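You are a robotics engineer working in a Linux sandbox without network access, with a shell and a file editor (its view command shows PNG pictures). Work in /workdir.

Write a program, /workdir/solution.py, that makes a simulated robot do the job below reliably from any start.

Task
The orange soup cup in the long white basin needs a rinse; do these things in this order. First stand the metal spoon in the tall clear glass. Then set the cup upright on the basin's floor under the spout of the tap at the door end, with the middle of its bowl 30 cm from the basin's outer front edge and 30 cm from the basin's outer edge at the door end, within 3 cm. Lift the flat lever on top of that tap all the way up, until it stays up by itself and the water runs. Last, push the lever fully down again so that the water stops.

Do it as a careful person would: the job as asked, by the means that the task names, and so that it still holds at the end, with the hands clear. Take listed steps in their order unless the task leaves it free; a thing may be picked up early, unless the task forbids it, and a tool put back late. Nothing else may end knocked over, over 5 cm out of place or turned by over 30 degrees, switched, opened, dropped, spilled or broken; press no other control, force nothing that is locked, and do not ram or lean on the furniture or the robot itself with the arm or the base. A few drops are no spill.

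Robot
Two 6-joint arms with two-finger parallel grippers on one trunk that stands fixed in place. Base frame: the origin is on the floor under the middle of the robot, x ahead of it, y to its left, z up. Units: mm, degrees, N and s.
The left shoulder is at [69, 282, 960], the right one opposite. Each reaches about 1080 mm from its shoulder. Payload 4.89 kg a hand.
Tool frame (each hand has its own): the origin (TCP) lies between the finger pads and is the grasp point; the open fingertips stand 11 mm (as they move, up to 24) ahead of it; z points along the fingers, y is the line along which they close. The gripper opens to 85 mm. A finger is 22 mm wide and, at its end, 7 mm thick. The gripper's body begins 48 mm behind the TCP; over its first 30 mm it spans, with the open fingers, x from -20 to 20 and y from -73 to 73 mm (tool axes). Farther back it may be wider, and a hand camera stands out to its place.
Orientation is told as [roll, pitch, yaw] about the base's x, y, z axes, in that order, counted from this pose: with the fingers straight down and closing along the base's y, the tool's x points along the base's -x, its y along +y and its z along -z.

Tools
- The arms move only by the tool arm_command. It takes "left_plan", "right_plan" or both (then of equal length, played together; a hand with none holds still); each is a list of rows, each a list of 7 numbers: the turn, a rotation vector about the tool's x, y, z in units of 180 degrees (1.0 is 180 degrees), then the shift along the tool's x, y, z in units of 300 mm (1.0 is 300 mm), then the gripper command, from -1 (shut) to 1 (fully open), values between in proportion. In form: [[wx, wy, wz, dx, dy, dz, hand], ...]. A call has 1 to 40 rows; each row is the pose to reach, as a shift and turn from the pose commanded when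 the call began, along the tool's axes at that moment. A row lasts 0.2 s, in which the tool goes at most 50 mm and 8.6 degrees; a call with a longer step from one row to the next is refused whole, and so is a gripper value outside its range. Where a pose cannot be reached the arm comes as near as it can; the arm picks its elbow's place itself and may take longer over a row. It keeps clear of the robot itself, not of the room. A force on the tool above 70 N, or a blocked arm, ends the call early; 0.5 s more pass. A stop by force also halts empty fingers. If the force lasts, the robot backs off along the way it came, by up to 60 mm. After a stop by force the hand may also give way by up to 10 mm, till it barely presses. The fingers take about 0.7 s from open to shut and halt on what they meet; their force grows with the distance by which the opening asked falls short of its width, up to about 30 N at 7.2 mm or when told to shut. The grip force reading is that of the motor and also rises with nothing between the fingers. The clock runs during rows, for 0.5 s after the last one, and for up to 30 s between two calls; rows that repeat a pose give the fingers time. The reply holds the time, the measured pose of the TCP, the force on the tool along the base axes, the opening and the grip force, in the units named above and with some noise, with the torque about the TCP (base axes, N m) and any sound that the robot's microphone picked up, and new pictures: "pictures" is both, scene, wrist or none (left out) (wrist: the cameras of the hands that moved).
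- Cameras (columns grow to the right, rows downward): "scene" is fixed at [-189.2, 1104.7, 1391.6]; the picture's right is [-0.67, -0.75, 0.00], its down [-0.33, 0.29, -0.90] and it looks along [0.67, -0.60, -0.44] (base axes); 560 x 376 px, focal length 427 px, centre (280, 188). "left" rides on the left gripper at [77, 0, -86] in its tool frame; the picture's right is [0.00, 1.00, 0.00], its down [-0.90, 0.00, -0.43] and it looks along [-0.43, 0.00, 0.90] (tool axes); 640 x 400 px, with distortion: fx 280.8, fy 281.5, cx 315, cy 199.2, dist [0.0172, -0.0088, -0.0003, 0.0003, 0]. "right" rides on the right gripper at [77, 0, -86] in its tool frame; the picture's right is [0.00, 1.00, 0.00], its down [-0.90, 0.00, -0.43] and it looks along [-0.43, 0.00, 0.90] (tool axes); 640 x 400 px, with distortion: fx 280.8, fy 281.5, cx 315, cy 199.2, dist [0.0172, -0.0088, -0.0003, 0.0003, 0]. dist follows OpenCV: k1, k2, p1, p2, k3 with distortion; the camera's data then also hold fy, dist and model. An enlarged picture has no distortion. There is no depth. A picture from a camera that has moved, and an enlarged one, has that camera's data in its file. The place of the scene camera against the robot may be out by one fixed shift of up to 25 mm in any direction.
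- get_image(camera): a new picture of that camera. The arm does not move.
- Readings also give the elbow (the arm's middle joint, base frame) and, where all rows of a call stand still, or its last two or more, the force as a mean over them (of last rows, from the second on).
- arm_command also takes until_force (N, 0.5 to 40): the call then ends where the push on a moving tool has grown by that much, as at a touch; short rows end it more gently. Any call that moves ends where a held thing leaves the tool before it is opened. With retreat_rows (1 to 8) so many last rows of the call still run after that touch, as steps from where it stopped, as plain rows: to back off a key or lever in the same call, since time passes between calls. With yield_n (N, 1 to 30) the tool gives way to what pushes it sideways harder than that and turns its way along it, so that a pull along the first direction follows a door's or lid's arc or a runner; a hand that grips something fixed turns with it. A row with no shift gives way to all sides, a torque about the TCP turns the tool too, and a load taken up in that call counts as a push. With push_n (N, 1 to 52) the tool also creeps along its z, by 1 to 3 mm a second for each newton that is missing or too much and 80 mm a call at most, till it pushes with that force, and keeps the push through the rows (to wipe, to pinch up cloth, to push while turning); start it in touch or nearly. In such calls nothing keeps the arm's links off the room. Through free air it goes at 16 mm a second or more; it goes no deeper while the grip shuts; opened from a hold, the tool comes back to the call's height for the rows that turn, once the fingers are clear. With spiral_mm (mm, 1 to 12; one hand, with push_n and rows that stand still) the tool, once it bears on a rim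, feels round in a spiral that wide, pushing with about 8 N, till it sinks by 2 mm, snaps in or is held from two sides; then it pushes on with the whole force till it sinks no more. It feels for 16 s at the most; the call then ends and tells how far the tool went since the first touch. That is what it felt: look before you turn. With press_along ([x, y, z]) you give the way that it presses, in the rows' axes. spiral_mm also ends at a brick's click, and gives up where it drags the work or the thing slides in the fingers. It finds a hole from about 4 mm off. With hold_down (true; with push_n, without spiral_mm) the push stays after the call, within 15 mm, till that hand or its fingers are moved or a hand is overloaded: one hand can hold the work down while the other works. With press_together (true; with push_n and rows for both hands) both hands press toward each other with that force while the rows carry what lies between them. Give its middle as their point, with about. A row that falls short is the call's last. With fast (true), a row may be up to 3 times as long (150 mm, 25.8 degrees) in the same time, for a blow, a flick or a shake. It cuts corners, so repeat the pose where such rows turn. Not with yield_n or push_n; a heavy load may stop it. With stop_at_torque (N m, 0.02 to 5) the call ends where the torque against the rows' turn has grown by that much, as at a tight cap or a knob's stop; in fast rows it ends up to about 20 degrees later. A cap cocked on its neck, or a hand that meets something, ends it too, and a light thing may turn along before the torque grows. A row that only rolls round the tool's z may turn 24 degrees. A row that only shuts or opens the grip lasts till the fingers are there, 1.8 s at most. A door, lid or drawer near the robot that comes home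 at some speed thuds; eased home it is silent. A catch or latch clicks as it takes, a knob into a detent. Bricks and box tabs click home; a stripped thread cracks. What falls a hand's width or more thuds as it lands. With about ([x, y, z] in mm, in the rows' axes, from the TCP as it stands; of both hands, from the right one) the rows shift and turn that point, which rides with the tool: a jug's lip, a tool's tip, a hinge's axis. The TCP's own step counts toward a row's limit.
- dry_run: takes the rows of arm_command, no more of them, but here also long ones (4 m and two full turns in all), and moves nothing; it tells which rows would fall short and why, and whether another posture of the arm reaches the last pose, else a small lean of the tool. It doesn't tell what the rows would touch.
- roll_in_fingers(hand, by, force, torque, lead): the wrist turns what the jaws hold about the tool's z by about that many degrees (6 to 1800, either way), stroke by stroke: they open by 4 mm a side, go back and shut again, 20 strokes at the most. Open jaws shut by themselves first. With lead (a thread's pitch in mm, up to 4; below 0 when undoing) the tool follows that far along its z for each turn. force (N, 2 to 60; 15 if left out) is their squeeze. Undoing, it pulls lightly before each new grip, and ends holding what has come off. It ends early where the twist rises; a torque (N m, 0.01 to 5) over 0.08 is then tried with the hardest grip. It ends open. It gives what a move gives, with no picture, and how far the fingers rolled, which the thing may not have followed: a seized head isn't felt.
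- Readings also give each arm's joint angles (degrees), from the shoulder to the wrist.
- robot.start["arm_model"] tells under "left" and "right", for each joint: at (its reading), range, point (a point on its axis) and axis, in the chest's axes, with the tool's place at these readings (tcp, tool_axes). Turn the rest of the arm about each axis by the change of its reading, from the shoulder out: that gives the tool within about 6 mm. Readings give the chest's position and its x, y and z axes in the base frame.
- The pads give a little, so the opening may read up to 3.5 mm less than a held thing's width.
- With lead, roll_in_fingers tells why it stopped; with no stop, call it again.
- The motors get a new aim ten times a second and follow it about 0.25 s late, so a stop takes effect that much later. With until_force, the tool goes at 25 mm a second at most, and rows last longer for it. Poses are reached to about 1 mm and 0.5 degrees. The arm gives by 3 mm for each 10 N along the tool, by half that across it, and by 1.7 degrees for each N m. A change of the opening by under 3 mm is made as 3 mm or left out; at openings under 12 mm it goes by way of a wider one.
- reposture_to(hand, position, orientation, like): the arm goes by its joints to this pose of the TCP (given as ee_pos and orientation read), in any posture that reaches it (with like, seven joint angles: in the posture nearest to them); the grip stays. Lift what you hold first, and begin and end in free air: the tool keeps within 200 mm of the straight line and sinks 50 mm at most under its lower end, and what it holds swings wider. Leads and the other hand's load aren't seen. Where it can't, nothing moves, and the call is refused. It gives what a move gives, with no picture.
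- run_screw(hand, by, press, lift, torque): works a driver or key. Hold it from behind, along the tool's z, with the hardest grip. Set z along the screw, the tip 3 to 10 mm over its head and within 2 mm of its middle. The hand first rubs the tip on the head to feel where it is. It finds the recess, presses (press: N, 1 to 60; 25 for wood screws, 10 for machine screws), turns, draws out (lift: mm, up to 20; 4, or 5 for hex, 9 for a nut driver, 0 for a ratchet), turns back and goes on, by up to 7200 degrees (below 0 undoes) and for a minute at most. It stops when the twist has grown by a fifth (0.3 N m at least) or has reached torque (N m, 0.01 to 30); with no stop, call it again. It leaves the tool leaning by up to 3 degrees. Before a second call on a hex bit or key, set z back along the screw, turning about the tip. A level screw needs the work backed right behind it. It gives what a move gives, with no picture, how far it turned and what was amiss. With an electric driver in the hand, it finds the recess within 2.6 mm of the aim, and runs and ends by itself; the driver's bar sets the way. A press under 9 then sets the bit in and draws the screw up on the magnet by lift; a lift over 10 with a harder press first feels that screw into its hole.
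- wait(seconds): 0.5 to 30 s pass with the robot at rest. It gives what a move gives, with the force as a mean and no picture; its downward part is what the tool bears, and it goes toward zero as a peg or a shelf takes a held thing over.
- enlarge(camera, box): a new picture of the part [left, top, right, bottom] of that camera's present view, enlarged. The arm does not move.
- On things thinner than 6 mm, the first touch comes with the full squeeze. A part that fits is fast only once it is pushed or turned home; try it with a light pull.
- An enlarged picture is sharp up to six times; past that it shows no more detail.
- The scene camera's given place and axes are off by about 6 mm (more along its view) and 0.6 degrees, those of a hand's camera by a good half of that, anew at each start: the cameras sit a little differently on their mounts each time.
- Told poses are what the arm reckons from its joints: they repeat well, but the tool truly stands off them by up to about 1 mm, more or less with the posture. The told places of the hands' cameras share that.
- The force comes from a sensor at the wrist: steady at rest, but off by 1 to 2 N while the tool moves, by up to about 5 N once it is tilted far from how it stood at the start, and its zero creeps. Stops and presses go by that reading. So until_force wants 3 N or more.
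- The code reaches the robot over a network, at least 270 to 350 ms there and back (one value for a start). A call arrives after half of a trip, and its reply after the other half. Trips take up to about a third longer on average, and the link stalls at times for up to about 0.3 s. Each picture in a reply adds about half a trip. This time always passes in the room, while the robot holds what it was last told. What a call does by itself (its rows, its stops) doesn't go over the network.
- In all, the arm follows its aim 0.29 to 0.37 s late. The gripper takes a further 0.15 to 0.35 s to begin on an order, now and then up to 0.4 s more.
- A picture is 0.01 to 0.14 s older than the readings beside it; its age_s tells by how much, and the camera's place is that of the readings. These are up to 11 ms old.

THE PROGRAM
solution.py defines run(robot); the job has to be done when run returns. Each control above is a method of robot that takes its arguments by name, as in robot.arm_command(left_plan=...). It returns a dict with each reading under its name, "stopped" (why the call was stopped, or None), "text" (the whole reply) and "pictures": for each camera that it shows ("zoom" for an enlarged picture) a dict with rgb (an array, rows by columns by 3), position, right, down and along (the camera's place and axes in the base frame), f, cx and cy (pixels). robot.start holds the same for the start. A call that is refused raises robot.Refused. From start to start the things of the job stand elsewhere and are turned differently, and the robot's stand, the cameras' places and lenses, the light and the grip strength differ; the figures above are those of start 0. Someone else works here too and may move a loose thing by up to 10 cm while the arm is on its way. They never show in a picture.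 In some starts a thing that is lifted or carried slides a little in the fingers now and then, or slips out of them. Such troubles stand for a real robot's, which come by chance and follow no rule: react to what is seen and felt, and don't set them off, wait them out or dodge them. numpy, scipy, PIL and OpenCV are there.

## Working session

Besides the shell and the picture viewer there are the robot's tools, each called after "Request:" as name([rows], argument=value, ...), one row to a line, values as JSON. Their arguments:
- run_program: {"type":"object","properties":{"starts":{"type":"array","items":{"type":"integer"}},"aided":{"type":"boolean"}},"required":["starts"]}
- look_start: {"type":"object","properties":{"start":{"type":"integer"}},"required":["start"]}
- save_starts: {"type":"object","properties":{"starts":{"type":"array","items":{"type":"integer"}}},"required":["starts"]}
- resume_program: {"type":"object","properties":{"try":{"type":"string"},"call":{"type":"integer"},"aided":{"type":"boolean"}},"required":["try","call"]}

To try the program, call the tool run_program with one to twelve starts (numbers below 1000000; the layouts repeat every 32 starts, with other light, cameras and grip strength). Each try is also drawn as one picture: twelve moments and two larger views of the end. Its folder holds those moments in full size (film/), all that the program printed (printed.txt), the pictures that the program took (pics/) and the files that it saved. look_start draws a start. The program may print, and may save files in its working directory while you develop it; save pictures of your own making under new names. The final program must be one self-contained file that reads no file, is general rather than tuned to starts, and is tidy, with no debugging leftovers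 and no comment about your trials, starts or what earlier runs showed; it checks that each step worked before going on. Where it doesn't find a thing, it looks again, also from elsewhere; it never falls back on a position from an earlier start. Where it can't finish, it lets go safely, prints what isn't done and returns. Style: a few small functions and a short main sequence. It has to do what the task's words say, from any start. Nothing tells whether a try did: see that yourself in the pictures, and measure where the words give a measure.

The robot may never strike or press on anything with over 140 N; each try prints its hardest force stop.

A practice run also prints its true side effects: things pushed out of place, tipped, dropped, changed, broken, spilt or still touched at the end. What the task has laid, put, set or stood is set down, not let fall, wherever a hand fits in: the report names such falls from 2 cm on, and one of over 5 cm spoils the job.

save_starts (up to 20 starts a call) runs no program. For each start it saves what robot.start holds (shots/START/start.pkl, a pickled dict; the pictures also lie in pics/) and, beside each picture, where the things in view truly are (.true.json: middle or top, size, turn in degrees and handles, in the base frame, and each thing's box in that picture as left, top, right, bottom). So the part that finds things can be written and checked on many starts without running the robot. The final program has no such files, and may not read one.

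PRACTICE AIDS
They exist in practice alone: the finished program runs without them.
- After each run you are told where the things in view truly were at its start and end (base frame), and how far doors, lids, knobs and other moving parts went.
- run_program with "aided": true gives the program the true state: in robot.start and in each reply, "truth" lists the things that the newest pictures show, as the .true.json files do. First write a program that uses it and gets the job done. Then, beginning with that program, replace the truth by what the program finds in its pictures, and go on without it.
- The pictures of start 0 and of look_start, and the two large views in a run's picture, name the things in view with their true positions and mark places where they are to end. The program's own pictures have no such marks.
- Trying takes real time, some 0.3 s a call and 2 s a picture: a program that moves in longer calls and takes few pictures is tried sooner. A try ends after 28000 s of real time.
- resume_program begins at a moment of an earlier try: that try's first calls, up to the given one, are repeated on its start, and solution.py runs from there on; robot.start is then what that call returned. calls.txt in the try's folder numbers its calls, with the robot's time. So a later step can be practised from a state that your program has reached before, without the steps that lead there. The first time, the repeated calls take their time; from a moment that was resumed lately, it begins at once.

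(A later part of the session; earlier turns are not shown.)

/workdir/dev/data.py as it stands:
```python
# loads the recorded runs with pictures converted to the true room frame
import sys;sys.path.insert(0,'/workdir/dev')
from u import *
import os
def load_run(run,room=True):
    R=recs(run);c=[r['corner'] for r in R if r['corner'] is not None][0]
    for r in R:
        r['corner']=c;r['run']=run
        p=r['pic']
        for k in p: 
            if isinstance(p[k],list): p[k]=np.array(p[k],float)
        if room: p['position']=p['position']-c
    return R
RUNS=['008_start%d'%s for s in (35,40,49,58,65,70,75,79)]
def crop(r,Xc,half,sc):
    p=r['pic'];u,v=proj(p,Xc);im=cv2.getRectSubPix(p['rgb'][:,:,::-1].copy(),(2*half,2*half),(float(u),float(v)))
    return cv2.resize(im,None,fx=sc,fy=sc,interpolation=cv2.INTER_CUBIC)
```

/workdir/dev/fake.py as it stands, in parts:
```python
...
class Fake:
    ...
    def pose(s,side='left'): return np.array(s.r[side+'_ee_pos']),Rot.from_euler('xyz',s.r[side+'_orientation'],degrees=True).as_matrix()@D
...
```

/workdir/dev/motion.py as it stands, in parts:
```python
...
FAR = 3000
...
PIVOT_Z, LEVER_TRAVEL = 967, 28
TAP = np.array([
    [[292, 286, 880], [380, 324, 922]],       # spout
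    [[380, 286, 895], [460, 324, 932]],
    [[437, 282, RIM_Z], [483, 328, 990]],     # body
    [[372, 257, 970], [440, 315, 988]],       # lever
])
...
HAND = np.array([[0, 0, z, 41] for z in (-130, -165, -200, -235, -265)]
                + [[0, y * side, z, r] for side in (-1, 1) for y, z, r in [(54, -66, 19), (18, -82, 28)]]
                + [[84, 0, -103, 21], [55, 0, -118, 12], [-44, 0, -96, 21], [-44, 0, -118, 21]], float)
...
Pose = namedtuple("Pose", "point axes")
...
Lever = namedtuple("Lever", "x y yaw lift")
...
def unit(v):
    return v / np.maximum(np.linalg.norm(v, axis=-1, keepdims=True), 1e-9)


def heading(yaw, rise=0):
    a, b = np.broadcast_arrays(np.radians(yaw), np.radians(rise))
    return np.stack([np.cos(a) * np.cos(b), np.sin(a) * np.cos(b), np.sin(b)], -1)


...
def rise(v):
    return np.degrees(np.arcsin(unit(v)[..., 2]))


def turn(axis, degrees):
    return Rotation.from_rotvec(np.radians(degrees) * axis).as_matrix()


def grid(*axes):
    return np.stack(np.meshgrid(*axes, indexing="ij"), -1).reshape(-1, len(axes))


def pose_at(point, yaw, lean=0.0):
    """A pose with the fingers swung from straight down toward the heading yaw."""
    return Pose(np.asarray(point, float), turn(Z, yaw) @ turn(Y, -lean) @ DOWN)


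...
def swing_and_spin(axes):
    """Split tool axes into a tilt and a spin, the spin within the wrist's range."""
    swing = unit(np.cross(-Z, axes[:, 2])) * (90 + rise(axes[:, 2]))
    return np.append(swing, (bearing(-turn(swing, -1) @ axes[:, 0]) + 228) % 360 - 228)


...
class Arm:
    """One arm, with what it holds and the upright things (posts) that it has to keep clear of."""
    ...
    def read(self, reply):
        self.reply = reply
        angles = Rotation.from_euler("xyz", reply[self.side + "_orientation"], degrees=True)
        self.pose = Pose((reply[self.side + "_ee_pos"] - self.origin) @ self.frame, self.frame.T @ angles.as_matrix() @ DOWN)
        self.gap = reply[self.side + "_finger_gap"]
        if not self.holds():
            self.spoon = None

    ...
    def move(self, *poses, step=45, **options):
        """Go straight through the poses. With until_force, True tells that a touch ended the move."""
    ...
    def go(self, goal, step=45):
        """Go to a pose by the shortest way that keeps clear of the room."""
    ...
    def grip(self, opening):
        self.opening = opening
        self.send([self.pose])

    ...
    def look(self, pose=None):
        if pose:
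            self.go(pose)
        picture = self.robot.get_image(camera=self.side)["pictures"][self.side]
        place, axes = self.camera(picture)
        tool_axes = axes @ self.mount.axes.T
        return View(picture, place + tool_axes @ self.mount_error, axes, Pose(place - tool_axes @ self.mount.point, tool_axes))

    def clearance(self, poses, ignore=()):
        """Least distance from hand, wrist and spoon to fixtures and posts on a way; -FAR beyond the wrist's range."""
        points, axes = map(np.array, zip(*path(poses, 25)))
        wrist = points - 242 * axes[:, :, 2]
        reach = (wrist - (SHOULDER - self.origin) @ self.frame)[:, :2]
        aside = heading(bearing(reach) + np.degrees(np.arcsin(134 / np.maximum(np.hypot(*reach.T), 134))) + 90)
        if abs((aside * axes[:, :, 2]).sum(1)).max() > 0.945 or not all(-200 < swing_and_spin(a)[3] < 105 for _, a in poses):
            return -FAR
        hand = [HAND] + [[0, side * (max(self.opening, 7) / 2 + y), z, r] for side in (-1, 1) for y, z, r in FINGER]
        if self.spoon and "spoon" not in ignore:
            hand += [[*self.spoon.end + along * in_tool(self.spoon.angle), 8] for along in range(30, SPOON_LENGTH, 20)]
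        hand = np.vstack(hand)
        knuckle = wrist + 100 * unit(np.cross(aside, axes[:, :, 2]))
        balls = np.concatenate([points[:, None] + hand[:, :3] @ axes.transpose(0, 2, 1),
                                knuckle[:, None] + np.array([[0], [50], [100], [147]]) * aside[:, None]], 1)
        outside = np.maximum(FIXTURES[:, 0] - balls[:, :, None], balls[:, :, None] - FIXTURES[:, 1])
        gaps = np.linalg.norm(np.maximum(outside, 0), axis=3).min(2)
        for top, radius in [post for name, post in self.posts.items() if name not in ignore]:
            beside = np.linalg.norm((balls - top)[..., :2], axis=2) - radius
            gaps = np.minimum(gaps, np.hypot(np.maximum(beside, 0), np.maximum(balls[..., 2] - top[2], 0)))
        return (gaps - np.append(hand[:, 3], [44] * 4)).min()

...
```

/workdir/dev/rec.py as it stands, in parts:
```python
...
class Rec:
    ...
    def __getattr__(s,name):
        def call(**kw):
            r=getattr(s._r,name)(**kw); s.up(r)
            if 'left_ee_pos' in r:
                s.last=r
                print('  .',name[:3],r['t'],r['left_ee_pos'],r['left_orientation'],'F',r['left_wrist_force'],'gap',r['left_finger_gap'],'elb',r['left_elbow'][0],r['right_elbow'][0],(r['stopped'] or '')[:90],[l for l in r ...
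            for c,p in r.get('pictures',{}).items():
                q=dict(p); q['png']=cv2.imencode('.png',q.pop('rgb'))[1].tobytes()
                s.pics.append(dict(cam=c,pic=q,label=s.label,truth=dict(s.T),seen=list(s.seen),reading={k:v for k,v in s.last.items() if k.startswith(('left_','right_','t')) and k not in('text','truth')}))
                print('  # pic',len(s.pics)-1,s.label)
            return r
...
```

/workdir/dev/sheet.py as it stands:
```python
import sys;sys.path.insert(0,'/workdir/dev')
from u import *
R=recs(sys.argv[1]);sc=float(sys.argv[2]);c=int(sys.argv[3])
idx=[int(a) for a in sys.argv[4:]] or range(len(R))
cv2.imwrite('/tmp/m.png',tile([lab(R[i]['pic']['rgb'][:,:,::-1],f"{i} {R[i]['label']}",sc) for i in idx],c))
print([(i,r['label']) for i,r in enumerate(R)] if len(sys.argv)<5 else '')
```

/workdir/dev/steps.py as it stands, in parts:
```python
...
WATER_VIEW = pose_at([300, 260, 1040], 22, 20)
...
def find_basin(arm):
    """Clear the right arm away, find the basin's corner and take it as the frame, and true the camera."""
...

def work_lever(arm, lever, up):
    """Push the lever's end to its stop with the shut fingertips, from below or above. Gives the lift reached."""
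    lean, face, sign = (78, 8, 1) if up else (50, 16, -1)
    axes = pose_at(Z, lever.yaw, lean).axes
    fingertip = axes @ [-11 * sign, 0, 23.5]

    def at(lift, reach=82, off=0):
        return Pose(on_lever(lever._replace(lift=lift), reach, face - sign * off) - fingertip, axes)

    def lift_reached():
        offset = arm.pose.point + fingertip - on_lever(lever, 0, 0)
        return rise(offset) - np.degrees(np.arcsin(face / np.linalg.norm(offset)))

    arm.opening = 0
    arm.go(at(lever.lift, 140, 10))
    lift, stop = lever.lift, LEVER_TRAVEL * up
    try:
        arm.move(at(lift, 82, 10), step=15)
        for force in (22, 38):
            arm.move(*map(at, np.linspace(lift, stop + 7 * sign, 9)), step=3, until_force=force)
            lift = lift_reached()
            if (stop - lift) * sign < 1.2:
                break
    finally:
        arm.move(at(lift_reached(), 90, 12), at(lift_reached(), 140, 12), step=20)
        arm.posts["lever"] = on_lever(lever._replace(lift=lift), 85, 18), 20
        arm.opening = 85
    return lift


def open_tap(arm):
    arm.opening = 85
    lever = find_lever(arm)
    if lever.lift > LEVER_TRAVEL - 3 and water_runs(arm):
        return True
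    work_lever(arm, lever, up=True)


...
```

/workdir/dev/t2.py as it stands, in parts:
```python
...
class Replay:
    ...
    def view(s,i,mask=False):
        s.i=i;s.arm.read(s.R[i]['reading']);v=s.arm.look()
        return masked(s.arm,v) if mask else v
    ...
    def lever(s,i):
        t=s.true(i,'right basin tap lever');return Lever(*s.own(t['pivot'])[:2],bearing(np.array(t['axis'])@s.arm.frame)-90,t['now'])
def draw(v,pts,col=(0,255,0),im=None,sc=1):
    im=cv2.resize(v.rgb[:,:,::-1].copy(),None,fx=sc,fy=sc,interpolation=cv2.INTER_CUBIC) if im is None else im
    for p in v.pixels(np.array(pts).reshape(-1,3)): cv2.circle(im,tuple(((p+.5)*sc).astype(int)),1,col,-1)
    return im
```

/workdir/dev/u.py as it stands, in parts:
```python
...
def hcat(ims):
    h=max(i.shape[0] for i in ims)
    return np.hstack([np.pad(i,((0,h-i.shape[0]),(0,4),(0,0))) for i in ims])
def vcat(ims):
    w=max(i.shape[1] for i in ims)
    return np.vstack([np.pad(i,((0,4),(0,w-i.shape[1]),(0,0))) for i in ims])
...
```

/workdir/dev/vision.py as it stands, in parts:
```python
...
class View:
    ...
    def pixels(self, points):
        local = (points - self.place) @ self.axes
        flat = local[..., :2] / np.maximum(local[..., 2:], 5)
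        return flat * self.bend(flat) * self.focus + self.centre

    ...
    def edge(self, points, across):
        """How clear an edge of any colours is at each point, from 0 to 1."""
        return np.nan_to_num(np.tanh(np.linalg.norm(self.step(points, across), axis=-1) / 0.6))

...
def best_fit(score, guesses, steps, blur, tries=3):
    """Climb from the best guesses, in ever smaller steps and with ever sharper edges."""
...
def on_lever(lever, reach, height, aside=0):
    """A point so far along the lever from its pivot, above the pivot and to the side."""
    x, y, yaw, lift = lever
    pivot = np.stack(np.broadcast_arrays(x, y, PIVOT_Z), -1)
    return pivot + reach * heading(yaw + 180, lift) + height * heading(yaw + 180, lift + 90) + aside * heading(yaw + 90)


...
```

View /tmp/m.png

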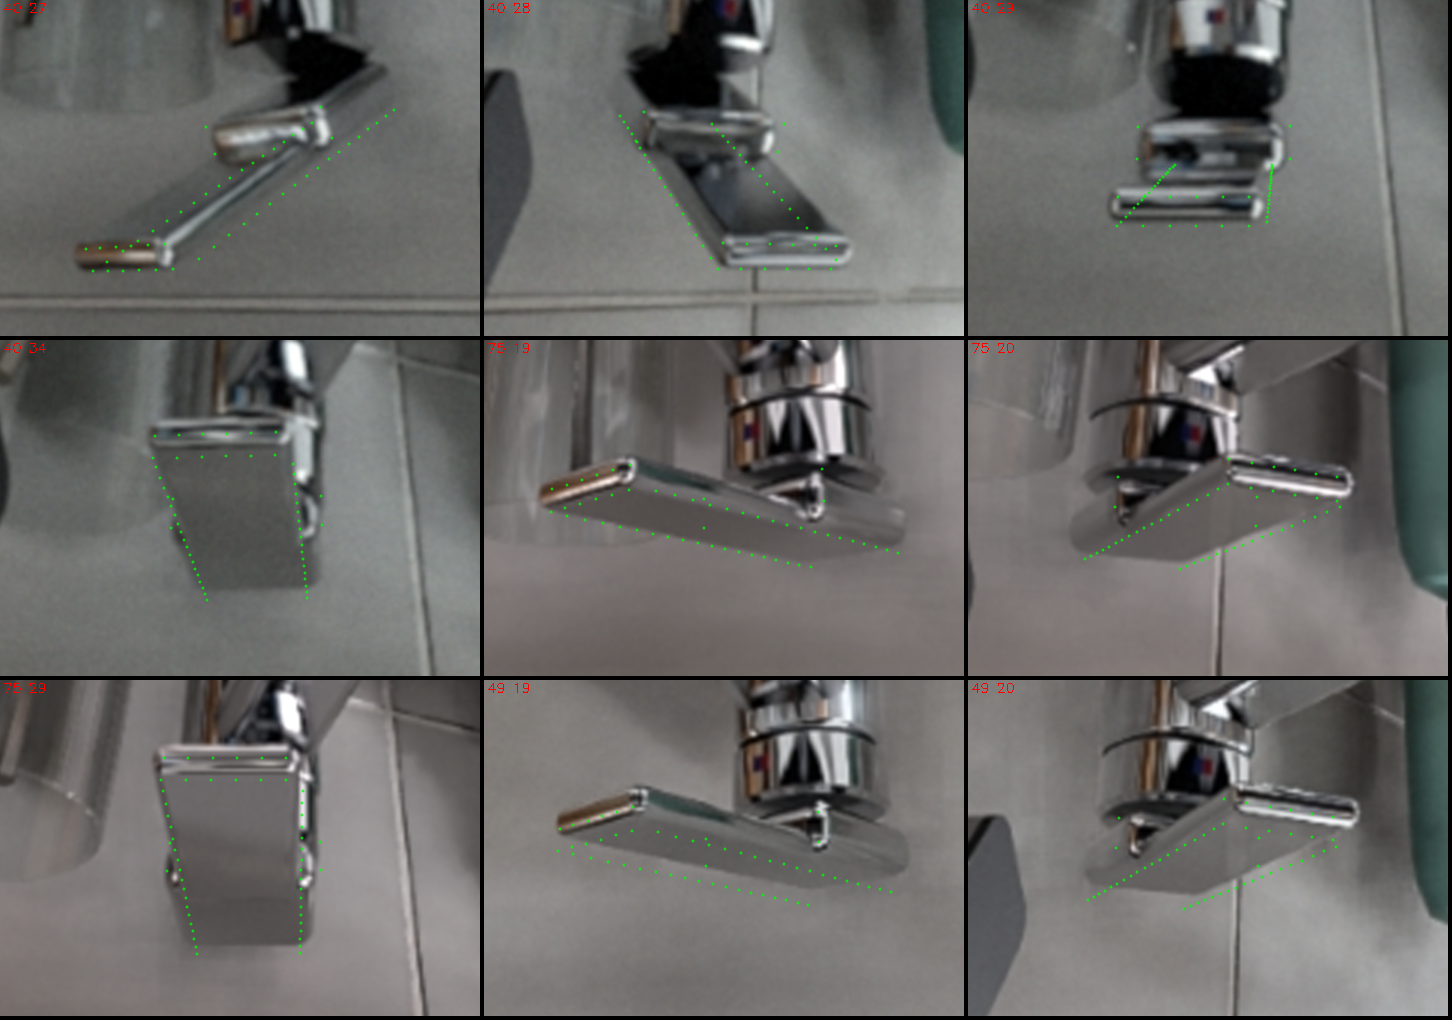

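```bash
cd /workdir && cat > /tmp/lv.py <<'EOF'
exec(open('dev/t2.py').read())
def fit_lever2(views,H=(8,14),R=97,W=17,pen=0.006,blur0=3):
    edges=[([R,h,-W+2],[R,h,W-2]) for h in H]+[([R,H[0]+1,w],[R,H[1]-1,w]) for w in(-W,W)]+[([60,H[1]-1,w],[R-4,H[1]-1,w]) for w in(-W,W)]
    marks=np.vstack([np.linspace(a,b,6) for a,b in edges]).T[...,None]
    axis=TAP[2].mean(0)[:2]
    def pivots(g): return np.column_stack([axis+g[:,:2]+12*heading(g[:,2])[:,:2],g[:,2:]])
    def score(g,blur):
        points=on_lever(pivots(g).T[...,None],*marks)
        direction=np.repeat(points[:,1::6]-points[:,::6],6,1)
        return np.mean([v.edge(points,blur*unit(np.cross(direction,points-v.place))).mean(1) for v in views],0)-pen*np.hypot(*g.T[:2])
    fit,q=best_fit(score,grid([-4,0,4],[0],np.arange(-20,51,1.5),np.arange(-3,LEVER_TRAVEL+3,1.5)),[1.5,1.5,1,1],blur0,5)
    return Lever(*pivots(fit[None])[0]),q
sets=[]
for s,ii in (75,((19,20),(21,22),(23,24),(27,28,29))),(35,((19,20),(21,22),(27,28,29))),(49,((19,20),(21,22),(27,28,29))),(79,((19,20),(27,28,29))),(43,((19,20),(21,22),(27,28,29))),(40,((23,24),(25,26),(27,28),(27,28,29),(30,31),(35,36),(34,35,36),(32,33))):
    r=Replay(f'009_start{s}')
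    for I in ii: sets.append((s,I,[r.view(i) for i in I],r.lever(I[0])))
for kw in dict(),dict(blur0=2),dict(pen=0.012),dict(R=96,W=16.5):
    print(kw);E=[]
    for s,I,V,t in sets:
        l,q=fit_lever2(V,**kw);e=(on_lever(l,82,11)-on_lever(t,82,11))@turn(Z,22);E.append([*e,l.yaw-t.yaw,l.lift-t.lift,q])
        if not kw: print('  ',s,I,np.array(E[-1]),t.lift)
    E=np.array(E[:-1]);print(E.mean(0),E.std(0),abs(E).max(0),E[:,-1].min())
EOF
python /tmp/lv.py
```

```text
{}
   75 (19, 20) [-0.02 -4.96 -0.8  -0.64 -0.56  0.62] -0.0
   75 (21, 22) [ 0.63 -7.61  0.52  1.86  0.36  0.59] -0.0
   75 (23, 24) [ 1.58 -8.45  0.04  3.02  0.03  0.62] -0.0
   75 (27, 28, 29) [ 3.01 -3.54 -1.7  -0.53 -1.18  0.52] -0.0
   35 (19, 20) [-1.68 -1.54  1.51 -3.5   1.06  0.58] -0.0
   35 (21, 22) [-1.68 -1.7   1.71 -3.53  1.19  0.59] -0.0
   35 (27, 28, 29) [ 1.91 -4.86 -1.86 -0.69 -1.3   0.48] -0.0
   49 (19, 20) [ 0.34 -3.02 -1.82  6.55 -1.27  0.55] -0.0
   49 (21, 22) [ 2.91 -8.43 -3.59 11.91 -2.5   0.55] -0.0
   49 (27, 28, 29) [-2.39  2.35 -0.9   0.9  -0.63  0.58] -0.0
   79 (19, 20) [ 2.23 -3.9  -1.51  1.03 -1.06  0.62] -0.0
   79 (27, 28, 29) [ 4.07 -1.66 -1.6  -0.84 -1.11  0.54] -0.0
   43 (19, 20) [-2.52 -3.57 -1.77 -0.57 -1.24  0.56] -0.0
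   43 (21, 22) [-2.43 -0.03  0.85 -0.46  0.6   0.55] -0.0
   43 (27, 28, 29) [-4.24 -1.32  0.16  0.03  0.11  0.55] -0.0
   40 (23, 24) [-2.3   0.54  0.87 -1.03  0.61  0.53] -0.0
   40 (25, 26) [-2.54  0.46  0.63 -1.97  0.44  0.54] -0.0
   40 (27, 28) [-0.22 -2.93 -0.56 -0.16 -0.47  0.51] 28.0
   40 (27, 28, 29) [-0.07 -3.07 -0.47 -0.05 -0.4   0.51] 28.0
   40 (30, 31) [-1.17 -2.43  0.14 -1.39  0.12  0.51] 28.0
   40 (35, 36) [-2.59 -0.17  1.19 -2.54  0.84  0.52] 3.4
   40 (34, 35, 36) [-2.46  0.37  1.05 -1.67  0.74  0.48] 3.4
   40 (32, 33) [ 11.1   27.25  21.95 -26.19  16.14   0.51] 3.4
[-0.44 -2.7  -0.36  0.26 -0.26  0.55] [2.23 2.84 1.34 3.31 0.94 0.04] [ 4.24  8.45  3.59 11.91  2.5   0.62] 0.48079793004328103
{'blur0': 2}
[-0.62 -2.25 -0.69 -0.67 -0.48  0.47] [1.96 2.07 1.56 1.93 1.09 0.04] [4.23 4.94 4.31 5.64 3.   0.55] 0.3977542488935576
{'pen': 0.012}
[-0.17 -3.35 -0.67  0.61 -0.47  0.54] [1.91 3.46 1.56 3.44 1.09 0.05] [ 4.   14.13  4.14 10.45  2.88  0.62] 0.45875498380770724
{'R': 96, 'W': 16.5}
[ 0.43 -4.31 -2.49  1.21 -1.82  0.54] [ 2.03 11.04  6.88 10.54  5.22  0.05] [ 4.73 39.58 33.28 42.73 25.25  0.63] 0.46114745865439655
```

```bash
cd /workdir && python - <<'EOF'
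import re
m=open('dev/motion.py').read()
old=m[m.index("        if abs((aside * axes[:, :, 2]).sum(1)).max() > 0.945"):m.index("        hand = [HAND]")]
new='''        most_bend = np.interp(max(self.gap, self.opening), [12, 40, 85], [0.945, 0.9, 0.8])
        if abs((aside * axes[:, :, 2]).sum(1)).max() > most_bend or not all(-200 < swing_and_spin(a)[3] < 105 for _, a in poses):
            return -FAR
'''
open('dev/motion.py','w').write(m.replace(old,new))
s=open('dev/steps.py').read()
a=s.index("def work_lever");b=s.index("def open_tap")
new='''def work_lever(arm, lever, up):
    """Push the lever's end to its stop with the shut fingertips, from below or above. Gives the lift reached."""
    lean, face, sign = (78, 8, 1) if up else (50, 16, -1)
    axes = pose_at(Z, lever.yaw, lean).axes
    fingertip = axes @ [-11 * sign, 0, 23.5]

    def at(lift, reach=82, off=0):
        return Pose(on_lever(lever._replace(lift=lift), reach, face - sign * off) - fingertip, axes)

    def lift_reached():
        offset = arm.pose.point + fingertip - on_lever(lever, 0, 0)
        return rise(offset) - np.degrees(np.arcsin(face / np.linalg.norm(offset)))

    arm.grip(0)
    arm.go(at(lever.lift, 130, 10))
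    lift, stop = lever.lift, LEVER_TRAVEL * up
    try:
        arm.move(at(lift, 82, 10), step=15)
        for force in (15, 40):
            arm.move(*map(at, np.linspace(lift, stop + 14 * sign, 9)), step=3, until_force=force)
            lift = lift_reached()
            if (stop - lift) * sign < 1.2:
                break
    finally:
        arm.posts["lever"] = on_lever(lever._replace(lift=lift), 85, 18), 20
        arm.move(at(lift_reached(), 90, 12), at(lift_reached(), 130, 12), step=20)
    return lift


'''
open('dev/steps.py','w').write(s[:a]+new+s[b:])
EOF
cat > /tmp/tail.py <<'EOF'

def run(robot):
    arm = Arm(robot, "left")
    find_basin(arm)
    T={t['name']:t for t in robot.start['truth']}
    own=lambda p:(np.array(p)-arm.origin)@arm.frame
    arm.posts['glass']=own(T['tall glass']['centre'])+95*Z,38
    lever=Lever(*own(T['right basin tap lever']['pivot'])[:2],22,0)
    views=dict(W=WATER_VIEW,F=pose_at([330,250,1040],22,5),T2=pose_at([305,210,1050],-90,0),T5=pose_at([315,240,1050],-135,-15),T1=pose_at([330,270,1050],-180,-22))
    def survey(tag):
        arm.go(WATER_VIEW);arm.opening=85
        for n,p in views.items():
            robot.label=n+tag
            try: arm.look(p)
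            except Trouble as t: print(n,t,arm.clearance([p]))
        arm.go(WATER_VIEW)
    survey('0')
    print('lift',work_lever(arm,lever,True))
    survey('1')
    lever=lever._replace(lift=28)
    if arm.posts['glass'][0][1]>230:
        arm.grip(0);axes=pose_at(Z,lever.yaw,50).axes
        way=[Pose(on_lever(lever,r,11,a)-14*axes[:,2],axes) for r,a in((125,-36),(85,-36),(85,-16.5),(85,-36),(125,-36))]
        arm.go(way[0]);arm.move(*way[1:3],step=5);print('F',arm.reply['left_wrist_force']);arm.move(*way[3:],step=15)
        lever=lever._replace(yaw=16,y=lever.y-1.2)
    print('lift',work_lever(arm,lever,False))
    arm.go(WATER_VIEW);arm.opening=85;robot.label='W2';arm.look(WATER_VIEW)
EOF
sed -i "s/startswith(('left','right','t:','chest','stopped','pictures'))/startswith(('left_','right','t:','chest','stopped','pictures','left joints'))/" dev/rec.py
cat dev/motion.py dev/vision.py dev/steps.py /tmp/tail.py dev/rec.py > solution.py
```

```text
(no output)
```

Request:
run_program(starts=[40,49,75,43,35], aided=true)

```text
start 40: the program ran to its end; ended at 101 s after 50 calls; force stops 0; side effects: none; picture: runs/015_start40/film.png
truly, at the start (base frame, mm): spoon middle [488.0, 1.0, 755.0], turned 71.0 degrees; tall glass middle [635.0, 69.0, 873.0], turned 179.0 degrees; soup cup middle [489.0, 9.0, 736.0], turned -108.0 degrees; trough basin top [410.0, 450.0, 697.0], turned -180.0 degrees; right basin tap lever middle [622.0, 128.0, 976.0], turned to -0.0 degrees (shut 0.0, open 28.0); wet wipes pack middle [623.0, 365.0, 1263.0], turned -90.0 degrees; toothbrush cup middle [622.0, -88.0, 1287.0], turned -172.0 degrees; toothbrush middle [634.0, -86.0, 1331.0], turned 50.0 degrees; mild shampoo pump middle [638.0,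 364.0, 1019.0], slid to -0.0 (shut 0.0, open 14.0); toothbrush middle [644.0, -75.0, 1330.0], turned 9.0 degrees; door handle middle [524.0, -359.0, 1061.0], turned to -0.0 degrees (shut 0.0, open 35.0); cream tin middle [622.0, 45.0, 1237.0], turned 180.0 degrees; cream tin lid middle [622.0, 45.0, 1249.0], turned 180.0 degrees; hand soap pump middle [637.0, 497.0, 974.0], slid to -0.0 (shut 0.0, open 14.0); right basin tap temperature knob middle [640.0, 135.0, 951.0], turned to -22.0 degrees (shut -50.0, open 50.0); mild shampoo bottle middle [642.0, 362.0, 885.0], turned -88.0 degrees
truly, at the end (base frame, mm): spoon middle [488.0, 1.0, 755.0], turned 71.0 degrees; tall glass middle [635.0, 69.0, 873.0], turned 179.0 degrees; soup cup middle [489.0, 9.0, 736.0], turned -108.0 degrees; trough basin top [410.0, 450.0, 697.0], turned -180.0 degrees; right basin tap lever middle [621.0, 132.0, 976.0], turned to -0.0 degrees (shut 0.0, open 28.0); right basin tap temperature knob middle [640.0, 135.0, 951.0], turned to -8.5 degrees (shut -50.0, open 50.0); cream tin middle [622.0, 45.0, 1237.0], turned 180.0 degrees; cream tin lid middle [622.0, 45.0, 1249.0], turned 180.0 degrees; door handle middle [524.0, -359.0, 1061.0], turned to -0.0 degrees (shut 0.0, open 35.0); mild shampoo pump middle [638.0, 364.0, 1019.0], slid to -0.0 (shut 0.0, open 14.0); toothbrush cup middle [622.0, -88.0, 1287.0], turned -172.0 degrees; toothbrush middle [634.0, -86.0, 1331.0], turned 50.0 degrees; toothbrush middle [644.0, -75.0, 1330.0], turned 9.0 degrees; mild shampoo bottle middle [642.0, 362.0, 885.0], turned -88.0 degrees; wet wipes pack middle [623.0, 365.0, 1263.0], turned -90.0 degrees; bathroom door middle [544.0, -619.0, 1007.0], turned to 85.6 degrees (shut 0.0, open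 88.0)
truly, parts that move: right basin tap lever turns from 0 (shut) to 28 (open) degrees: -0 at the start, -0 to 28 on the way, -0 at the end; mild shampoo pump slides from 0 (shut) to 14 (open) mm: -0 at the start, -0 to -0 on the way, -0 at the end; door handle turns from 0 (shut) to 35 (open) degrees: -0 at the start, -0 to -0 on the way, -0 at the end; hand soap pump slides from 0 (shut) to 14 (open) mm: -0 at the start, -0 to -0 on the way, -0 at the end; right basin tap temperature knob turns from -50 (shut) to 50 (open) degrees: -22 at the start, -22 to -8 on the way, -8.5 at the end; bathroom door turns from 0 (shut) to 88 (open) degrees: 85.6 at the start, 85.6 to 85.6 on the way, 85.6 at the end

start 49: the program ran to its end; ended at 96 s after 46 calls; force stops 0; side effects: none; picture: runs/015_start49/film.png
truly, at the start (base frame, mm): spoon middle [538.0, -49.0, 755.0], turned 71.0 degrees; tall glass middle [678.0, -185.0, 873.0], turned -87.0 degrees; soup cup middle [539.0, -41.0, 736.0], turned -108.0 degrees; trough basin top [460.0, 400.0, 697.0], turned -180.0 degrees; right basin tap lever middle [672.0, 78.0, 976.0], turned to -0.0 degrees (shut 0.0, open 28.0); wet wipes pack middle [673.0, 315.0, 1263.0], turned -90.0 degrees; mild shampoo pump middle [688.0, 314.0, 1019.0], slid to -0.0 (shut 0.0, open 14.0); cream tin middle [672.0, -5.0, 1237.0], turned 180.0 degrees; cream tin lid middle [672.0, -5.0, 1249.0], turned 180.0 degrees; toothbrush cup middle [672.0, -138.0, 1287.0], turned -172.0 degrees; toothbrush middle [684.0, -136.0, 1331.0], turned 50.0 degrees; right basin tap temperature knob middle [690.0, 85.0, 951.0], turned to -22.0 degrees (shut -50.0, open 50.0); hand soap pump middle [687.0, 447.0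, 974.0], slid to -0.0 (shut 0.0, open 14.0); mild shampoo bottle middle [692.0, 312.0, 885.0], turned -88.0 degrees; door handle middle [574.0, -409.0, 1061.0], turned to -0.0 degrees (shut 0.0, open 35.0)
truly, at the end (base frame, mm): spoon middle [538.0, -49.0, 755.0], turned 71.0 degrees; tall glass middle [678.0, -185.0, 873.0], turned -87.0 degrees; soup cup middle [539.0, -41.0, 736.0], turned -108.0 degrees; trough basin top [460.0, 400.0, 697.0], turned -180.0 degrees; right basin tap lever middle [672.0, 78.0, 976.0], turned to -0.0 degrees (shut 0.0, open 28.0); right basin tap temperature knob middle [690.0, 85.0, 951.0], turned to -22.4 degrees (shut -50.0, open 50.0); cream tin middle [672.0, -5.0, 1237.0], turned 180.0 degrees; cream tin lid middle [672.0, -5.0, 1249.0], turned 180.0 degrees; door handle middle [574.0, -409.0, 1061.0], turned to -0.0 degrees (shut 0.0, open 35.0); mild shampoo pump middle [688.0, 314.0, 1019.0], slid to -0.0 (shut 0.0, open 14.0); toothbrush cup middle [672.0, -138.0, 1287.0], turned -172.0 degrees; toothbrush middle [684.0, -136.0, 1331.0], turned 50.0 degrees; mild shampoo bottle middle [692.0, 312.0, 885.0], turned -88.0 degrees; wet wipes pack middle [673.0, 315.0, 1263.0], turned -90.0 degrees; hand soap pump middle [687.0, 447.0, 974.0], slid to -0.0 (shut 0.0, open 14.0)
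truly, parts that move: right basin tap lever turns from 0 (shut) to 28 (open) degrees: -0 at the start, -0 to 28 on the way, -0 at the end; mild shampoo pump slides from 0 (shut) to 14 (open) mm: -0 at the start, -0 to -0 on the way, -0 at the end; right basin tap temperature knob turns from -50 (shut) to 50 (open) degrees: -22 at the start, -22.4 to -22 on the way, -22.4 at the end; hand soap pump slides from 0 (shut) to 14 (open) mm: -0 at the start, -0 to -0 on the way, -0 at the end; door handle turns from 0 (shut) to 35 (open) degrees: -0 at the start, -0 to -0 on the way, -0 at the end

start 75: the program ran to its end; ended at 91 s after 46 calls; force stops 0; side effects: none; picture: runs/015_start75/film.png
truly, at the start (base frame, mm): spoon middle [488.0, 1.0, 755.0], turned 71.0 degrees; tall glass middle [636.0, 50.0, 873.0], turned 150.0 degrees; soup cup middle [489.0, 9.0, 736.0], turned -108.0 degrees; trough basin top [410.0, 450.0, 697.0], turned 180.0 degrees; right basin tap lever middle [622.0, 128.0, 976.0], turned to -0.0 degrees (shut 0.0, open 28.0); wet wipes pack middle [623.0, 365.0, 1263.0], turned -90.0 degrees; mild shampoo pump middle [638.0, 364.0, 1019.0], slid to -0.0 (shut 0.0, open 14.0); toothbrush cup middle [622.0, -88.0, 1287.0], turned -172.0 degrees; cream tin middle [622.0, 45.0, 1237.0], turned 180.0 degrees; cream tin lid middle [622.0, 45.0, 1249.0], turned 180.0 degrees; hand soap pump middle [637.0, 497.0, 974.0], slid to -0.0 (shut 0.0, open 14.0); right basin tap temperature knob middle [640.0, 135.0, 951.0], turned to -22.0 degrees (shut -50.0, open 50.0); door handle middle [524.0, -359.0, 1061.0], turned to -0.0 degrees (shut 0.0, open 35.0); mild shampoo bottle middle [642.0, 362.0, 885.0], turned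 -88.0 degrees; hand soap bottle middle [642.0, 495.0, 862.0], turned -85.0 degrees
truly, at the end (base frame, mm): spoon middle [488.0, 1.0, 755.0], turned 71.0 degrees; tall glass middle [636.0, 50.0, 873.0], turned 150.0 degrees; soup cup middle [489.0, 9.0, 736.0], turned -108.0 degrees; trough basin top [410.0, 450.0, 697.0], turned 180.0 degrees; right basin tap lever middle [622.0, 127.0, 976.0], turned to -0.0 degrees (shut 0.0, open 28.0); right basin tap temperature knob middle [640.0, 135.0, 951.0], turned to -22.5 degrees (shut -50.0, open 50.0); cream tin middle [622.0, 45.0, 1237.0], turned 180.0 degrees; cream tin lid middle [622.0, 45.0, 1249.0], turned 180.0 degrees; door handle middle [524.0, -359.0, 1061.0], turned to -0.0 degrees (shut 0.0, open 35.0); mild shampoo pump middle [638.0, 364.0, 1019.0], slid to -0.0 (shut 0.0, open 14.0); toothbrush cup middle [622.0, -88.0, 1287.0], turned -172.0 degrees; mild shampoo bottle middle [642.0, 362.0, 885.0], turned -88.0 degrees; wet wipes pack middle [623.0, 365.0, 1263.0], turned -90.0 degrees; bathroom door middle [543.0, -619.0, 1007.0], turned to 85.6 degrees (shut 0.0, open 88.0); hand soap pump middle [637.0, 497.0, 974.0], slid to -0.0 (shut 0.0, open 14.0)
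truly, parts that move: right basin tap lever turns from 0 (shut) to 28 (open) degrees: -0 at the start, -0 to 28 on the way, -0 at the end; mild shampoo pump slides from 0 (shut) to 14 (open) mm: -0 at the start, -0 to -0 on the way, -0 at the end; hand soap pump slides from 0 (shut) to 14 (open) mm: -0 at the start, -0 to -0 on the way, -0 at the end; right basin tap temperature knob turns from -50 (shut) to 50 (open) degrees: -22 at the start, -22.6 to -22 on the way, -22.5 at the end; door handle turns from 0 (shut) to 35 (open) degrees: -0 at the start, -0 to -0 on the way, -0 at the end; bathroom door turns from 0 (shut) to 88 (open) degrees: 85.6 at the start, 85.6 to 85.6 on the way, 85.6 at the end

start 43: the program ran to its end; ended at 92 s after 46 calls; force stops 0; side effects: none; picture: runs/015_start43/film.png
truly, at the start (base frame, mm): spoon middle [488.0, 1.0, 755.0], turned 71.0 degrees; tall glass middle [636.0, 50.0, 873.0], turned 150.0 degrees; soup cup middle [489.0, 9.0, 736.0], turned -108.0 degrees; trough basin top [410.0, 450.0, 697.0], turned -180.0 degrees; right basin tap lever middle [622.0, 128.0, 976.0], turned to -0.0 degrees (shut 0.0, open 28.0); wet wipes pack middle [623.0, 365.0, 1263.0], turned -90.0 degrees; toothbrush cup middle [622.0, -88.0, 1287.0], turned -172.0 degrees; toothbrush middle [634.0, -86.0, 1331.0], turned 50.0 degrees; toothbrush middle [644.0, -75.0, 1330.0], turned 9.0 degrees; door handle middle [524.0, -359.0, 1061.0], turned to -0.0 degrees (shut 0.0, open 35.0); cream tin middle [622.0, 45.0, 1237.0], turned 180.0 degrees; cream tin lid middle [622.0, 45.0, 1249.0], turned 180.0 degrees; mild shampoo pump middle [638.0, 364.0, 1019.0], slid to -0.0 (shut 0.0, open 14.0); hand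 soap pump middle [637.0, 497.0, 974.0], slid to -0.0 (shut 0.0, open 14.0); right basin tap temperature knob middle [640.0, 135.0, 951.0], turned to -22.0 degrees (shut -50.0, open 50.0); mild shampoo bottle middle [642.0, 362.0, 885.0], turned -88.0 degrees
truly, at the end (base frame, mm): spoon middle [488.0, 1.0, 755.0], turned 71.0 degrees; tall glass middle [636.0, 50.0, 873.0], turned 150.0 degrees; soup cup middle [489.0, 9.0, 736.0], turned -108.0 degrees; trough basin top [410.0, 450.0, 697.0], turned -180.0 degrees; right basin tap lever middle [622.0, 128.0, 976.0], turned to -0.0 degrees (shut 0.0, open 28.0); right basin tap temperature knob middle [640.0, 135.0, 951.0], turned to -22.2 degrees (shut -50.0, open 50.0); cream tin middle [622.0, 45.0, 1237.0], turned 180.0 degrees; cream tin lid middle [622.0, 45.0, 1249.0], turned 180.0 degrees; door handle middle [524.0, -359.0, 1061.0], turned to -0.0 degrees (shut 0.0, open 35.0); mild shampoo pump middle [638.0, 364.0, 1019.0], slid to -0.0 (shut 0.0, open 14.0); toothbrush cup middle [622.0, -88.0, 1287.0], turned -172.0 degrees; toothbrush middle [634.0, -86.0, 1331.0], turned 50.0 degrees; toothbrush middle [644.0, -75.0, 1330.0], turned 9.0 degrees; mild shampoo bottle middle [642.0, 362.0, 885.0], turned -88.0 degrees; wet wipes pack middle [623.0, 365.0, 1263.0], turned -90.0 degrees; bathroom door middle [544.0, -619.0, 1007.0], turned to 85.6 degrees (shut 0.0, open 88.0)
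truly, parts that move: right basin tap lever turns from 0 (shut) to 28 (open) degrees: -0 at the start, -0 to 28 on the way, -0 at the end; door handle turns from 0 (shut) to 35 (open) degrees: -0 at the start, -0 to -0 on the way, -0 at the end; mild shampoo pump slides from 0 (shut) to 14 (open) mm: -0 at the start, -0 to -0 on the way, -0 at the end; hand soap pump slides from 0 (shut) to 14 (open) mm: -0 at the start, -0 to -0 on the way, -0 at the end; right basin tap temperature knob turns from -50 (shut) to 50 (open) degrees: -22 at the start, -22.2 to -22 on the way, -22.2 at the end; bathroom door turns from 0 (shut) to 88 (open) degrees: 85.6 at the start, 85.6 to 85.6 on the way, 85.6 at the end

start 35: the program ran to its end; ended at 96 s after 46 calls; force stops 0; side effects: none; picture: runs/015_start35/film.png
truly, at the start (base frame, mm): spoon middle [538.0, -49.0, 755.0], turned 71.0 degrees; tall glass middle [712.0, -181.0, 873.0], turned 71.0 degrees; soup cup middle [539.0, -41.0, 736.0], turned -108.0 degrees; trough basin top [460.0, 400.0, 697.0], turned 180.0 degrees; right basin tap lever middle [672.0, 78.0, 976.0], turned to -0.0 degrees (shut 0.0, open 28.0); toothbrush cup middle [672.0, -138.0, 1287.0], turned -172.0 degrees; toothbrush middle [684.0, -137.0, 1331.0], turned 50.0 degrees; toothbrush middle [694.0, -126.0, 1330.0], turned 9.0 degrees; wet wipes pack middle [673.0, 315.0, 1263.0], turned -90.0 degrees; cream tin lid middle [672.0, -5.0, 1249.0], turned 180.0 degrees; cream tin middle [672.0, -5.0, 1237.0], turned 180.0 degrees; door handle middle [573.0, -409.0, 1061.0], turned to -0.0 degrees (shut 0.0, open 35.0); mild shampoo pump middle [688.0, 314.0, 1019.0], slid to -0.0 (shut 0.0, open 14.0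); right basin tap temperature knob middle [690.0, 85.0, 951.0], turned to -22.0 degrees (shut -50.0, open 50.0)
truly, at the end (base frame, mm): spoon middle [538.0, -49.0, 755.0], turned 71.0 degrees; tall glass middle [712.0, -181.0, 873.0], turned 71.0 degrees; soup cup middle [539.0, -41.0, 736.0], turned -108.0 degrees; trough basin top [460.0, 400.0, 697.0], turned 180.0 degrees; right basin tap lever middle [672.0, 77.0, 976.0], turned to -0.0 degrees (shut 0.0, open 28.0); right basin tap temperature knob middle [690.0, 85.0, 951.0], turned to -22.3 degrees (shut -50.0, open 50.0); cream tin middle [672.0, -5.0, 1237.0], turned 180.0 degrees; cream tin lid middle [672.0, -5.0, 1249.0], turned 180.0 degrees; door handle middle [573.0, -409.0, 1061.0], turned to -0.0 degrees (shut 0.0, open 35.0); mild shampoo pump middle [688.0, 314.0, 1019.0], slid to -0.0 (shut 0.0, open 14.0); toothbrush cup middle [672.0, -138.0, 1287.0], turned -172.0 degrees; toothbrush middle [684.0, -137.0, 1331.0], turned 50.0 degrees; toothbrush middle [694.0, -126.0, 1330.0], turned 9.0 degrees; mild shampoo bottle middle [692.0, 312.0, 885.0], turned -88.0 degrees; wet wipes pack middle [673.0, 315.0, 1263.0], turned -90.0 degrees; hand soap pump middle [687.0, 447.0, 974.0], slid to -0.0 (shut 0.0, open 14.0)
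truly, parts that move: right basin tap lever turns from 0 (shut) to 28 (open) degrees: -0 at the start, -0 to 28 on the way, -0 at the end; door handle turns from 0 (shut) to 35 (open) degrees: -0 at the start, -0 to -0 on the way, -0 at the end; mild shampoo pump slides from 0 (shut) to 14 (open) mm: -0 at the start, -0 to -0 on the way, -0 at the end; right basin tap temperature knob turns from -50 (shut) to 50 (open) degrees: -22 at the start, -22.6 to -22 on the way, -22.3 at the end; hand soap pump slides from 0 (shut) to 14 (open) mm: -0 at the start, -0 to -0 on the way, -0 at the end
```

```bash
cd /workdir; grep -v "^  \. " runs/015_start40/log.txt | cut -c1-150; grep -B3 -A3 "stopped" runs/015_start40/log.txt | cut -c1-150; python dev/sheet.py 015_start49 0.6 3 3 4 5 6 7 8 9 10 11 12
```

```text
  # pic 0 
  # pic 1 
  # pic 2 
  # pic 3 W0
  # pic 4 F0
  # pic 5 T20
  # pic 6 T50
  # pic 7 T10
lift 28.31400696373061
  # pic 8 W1
  # pic 9 F1
  # pic 10 T21
  # pic 11 T51
  # pic 12 T11
F [-0.5, -0.7, 0.1]
lift 0.18753620071524146
  # pic 13 W2
  . arm 39.0 [481.3, 89.8, 1040.2] [-0.1, -20.0, 21.7] F [0.0, -0.5, 0.2] gap 0.0 elb 70.1 -67.9  
  . arm 41.6 [506.4, 81.4, 958.8] [0.0, -77.9, 21.8] F [-1.4, 0.3, 1.3] gap 0.0 elb 244.1 -67.9  
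  . arm 43.4 [552.0, 98.5, 959.6] [0.4, -78.1, 21.5] F [-1.8, 0.2, 0.8] gap 0.0 elb 268.0 -67.9  
  . arm 49.0 [563.8, 104.1, 1007.2] [0.9, -77.7, 20.9] F [-1.9, -1.0, -1.4] gap 0.0 elb 244.0 -67.9 stopped in row 24 (left hand): the force on the to
  . arm 50.6 [519.2, 86.6, 1019.4] [0.7, -78.3, 21.1] F [-1.4, 0.2, 1.1] gap 0.0 elb 216.1 -67.9  
lift 28.31400696373061
  . arm 53.1 [481.3, 89.0, 1039.9] [-0.5, -20.2, 22.3] F [0.0, -0.5, -0.2] gap 0.0 elb 70.1 -67.9  
--
  . arm 86.1 [556.7, 63.3, 1044.1] [0.1, -49.8, 21.3] F [-0.8, 0.1, 0.1] gap 0.0 elb 141.2 -67.9  
  . arm 87.4 [541.0, 106.6, 1074.9] [0.0, -50.4, 16.1] F [-1.0, -0.6, 0.4] gap 0.0 elb 95.2 -67.9  
  . arm 89.2 [582.4, 118.6, 1051.9] [-0.6, -49.8, 16.2] F [-0.9, 0.0, 0.5] gap 0.0 elb 126.6 -67.9  
  . arm 94.9 [561.7, 112.6, 1006.8] [-0.2, -50.4, 16.0] F [-0.1, -0.9, 2.2] gap 0.0 elb 145.0 -67.9 stopped in row 24 (left hand): the force on the to
  . arm 96.4 [515.8, 98.1, 1019.1] [0.6, -49.6, 15.4] F [-0.5, -0.4, 0.6] gap 0.0 elb 114.0 -67.9  
lift 0.18753620071524146
  . arm 98.4 [481.2, 89.4, 1040.1] [0.0, -20.2, 21.9] F [0.2, 0.1, -1.1] gap 0.0 elb 69.7 -67.9  
```

View /tmp/m.png

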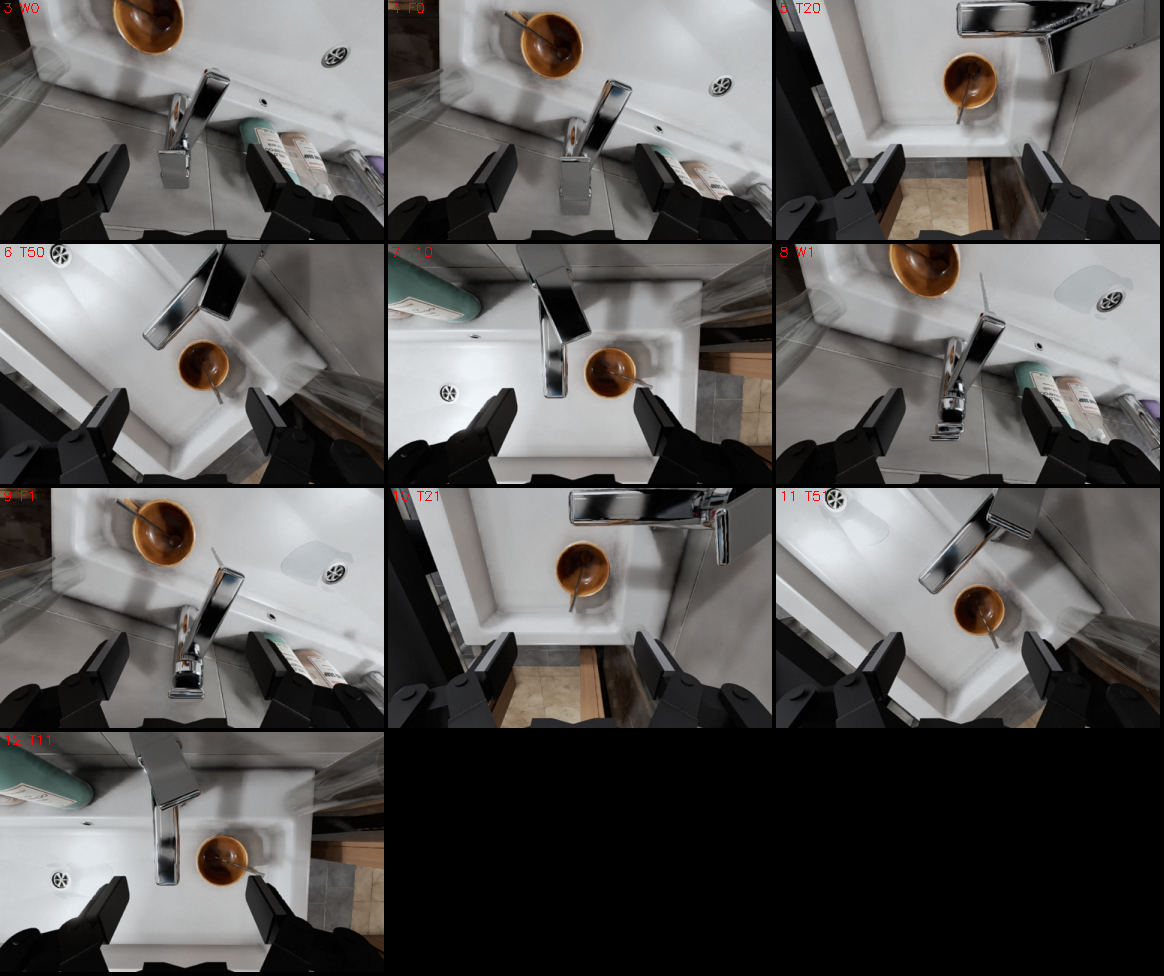

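```bash
cd /workdir && python - <<'EOF'
exec(open('dev/t2.py').read())
def marks(l):
    P=[on_lever(l,r,11,w) for r in range(1,98,6) for w in(-17,17)]+[on_lever(l,97,h,w) for h in(8,14) for w in range(-17,18,6)]
    return np.array(P)
def cr(v,l,sc=4,half=70):
    im=draw(v,marks(l),sc=sc);u,w=(v.pixels(on_lever(l,70,10))*sc).astype(int)
    return cv2.getRectSubPix(im,(2*half*sc,int(2*half*sc)),(float(u),float(w)))
ims=[]
for s in 40,49,75,43,35:
    r=Replay(f'015_start{s}')
    ims.append(vcat([lab(cr(r.view(i),r.lever(i),2,70),f'{s} {i}') for i in (7,12,3,8)]))
cv2.imwrite('/tmp/m.png',hcat(ims))
EOF
```

```text
(no output)
```

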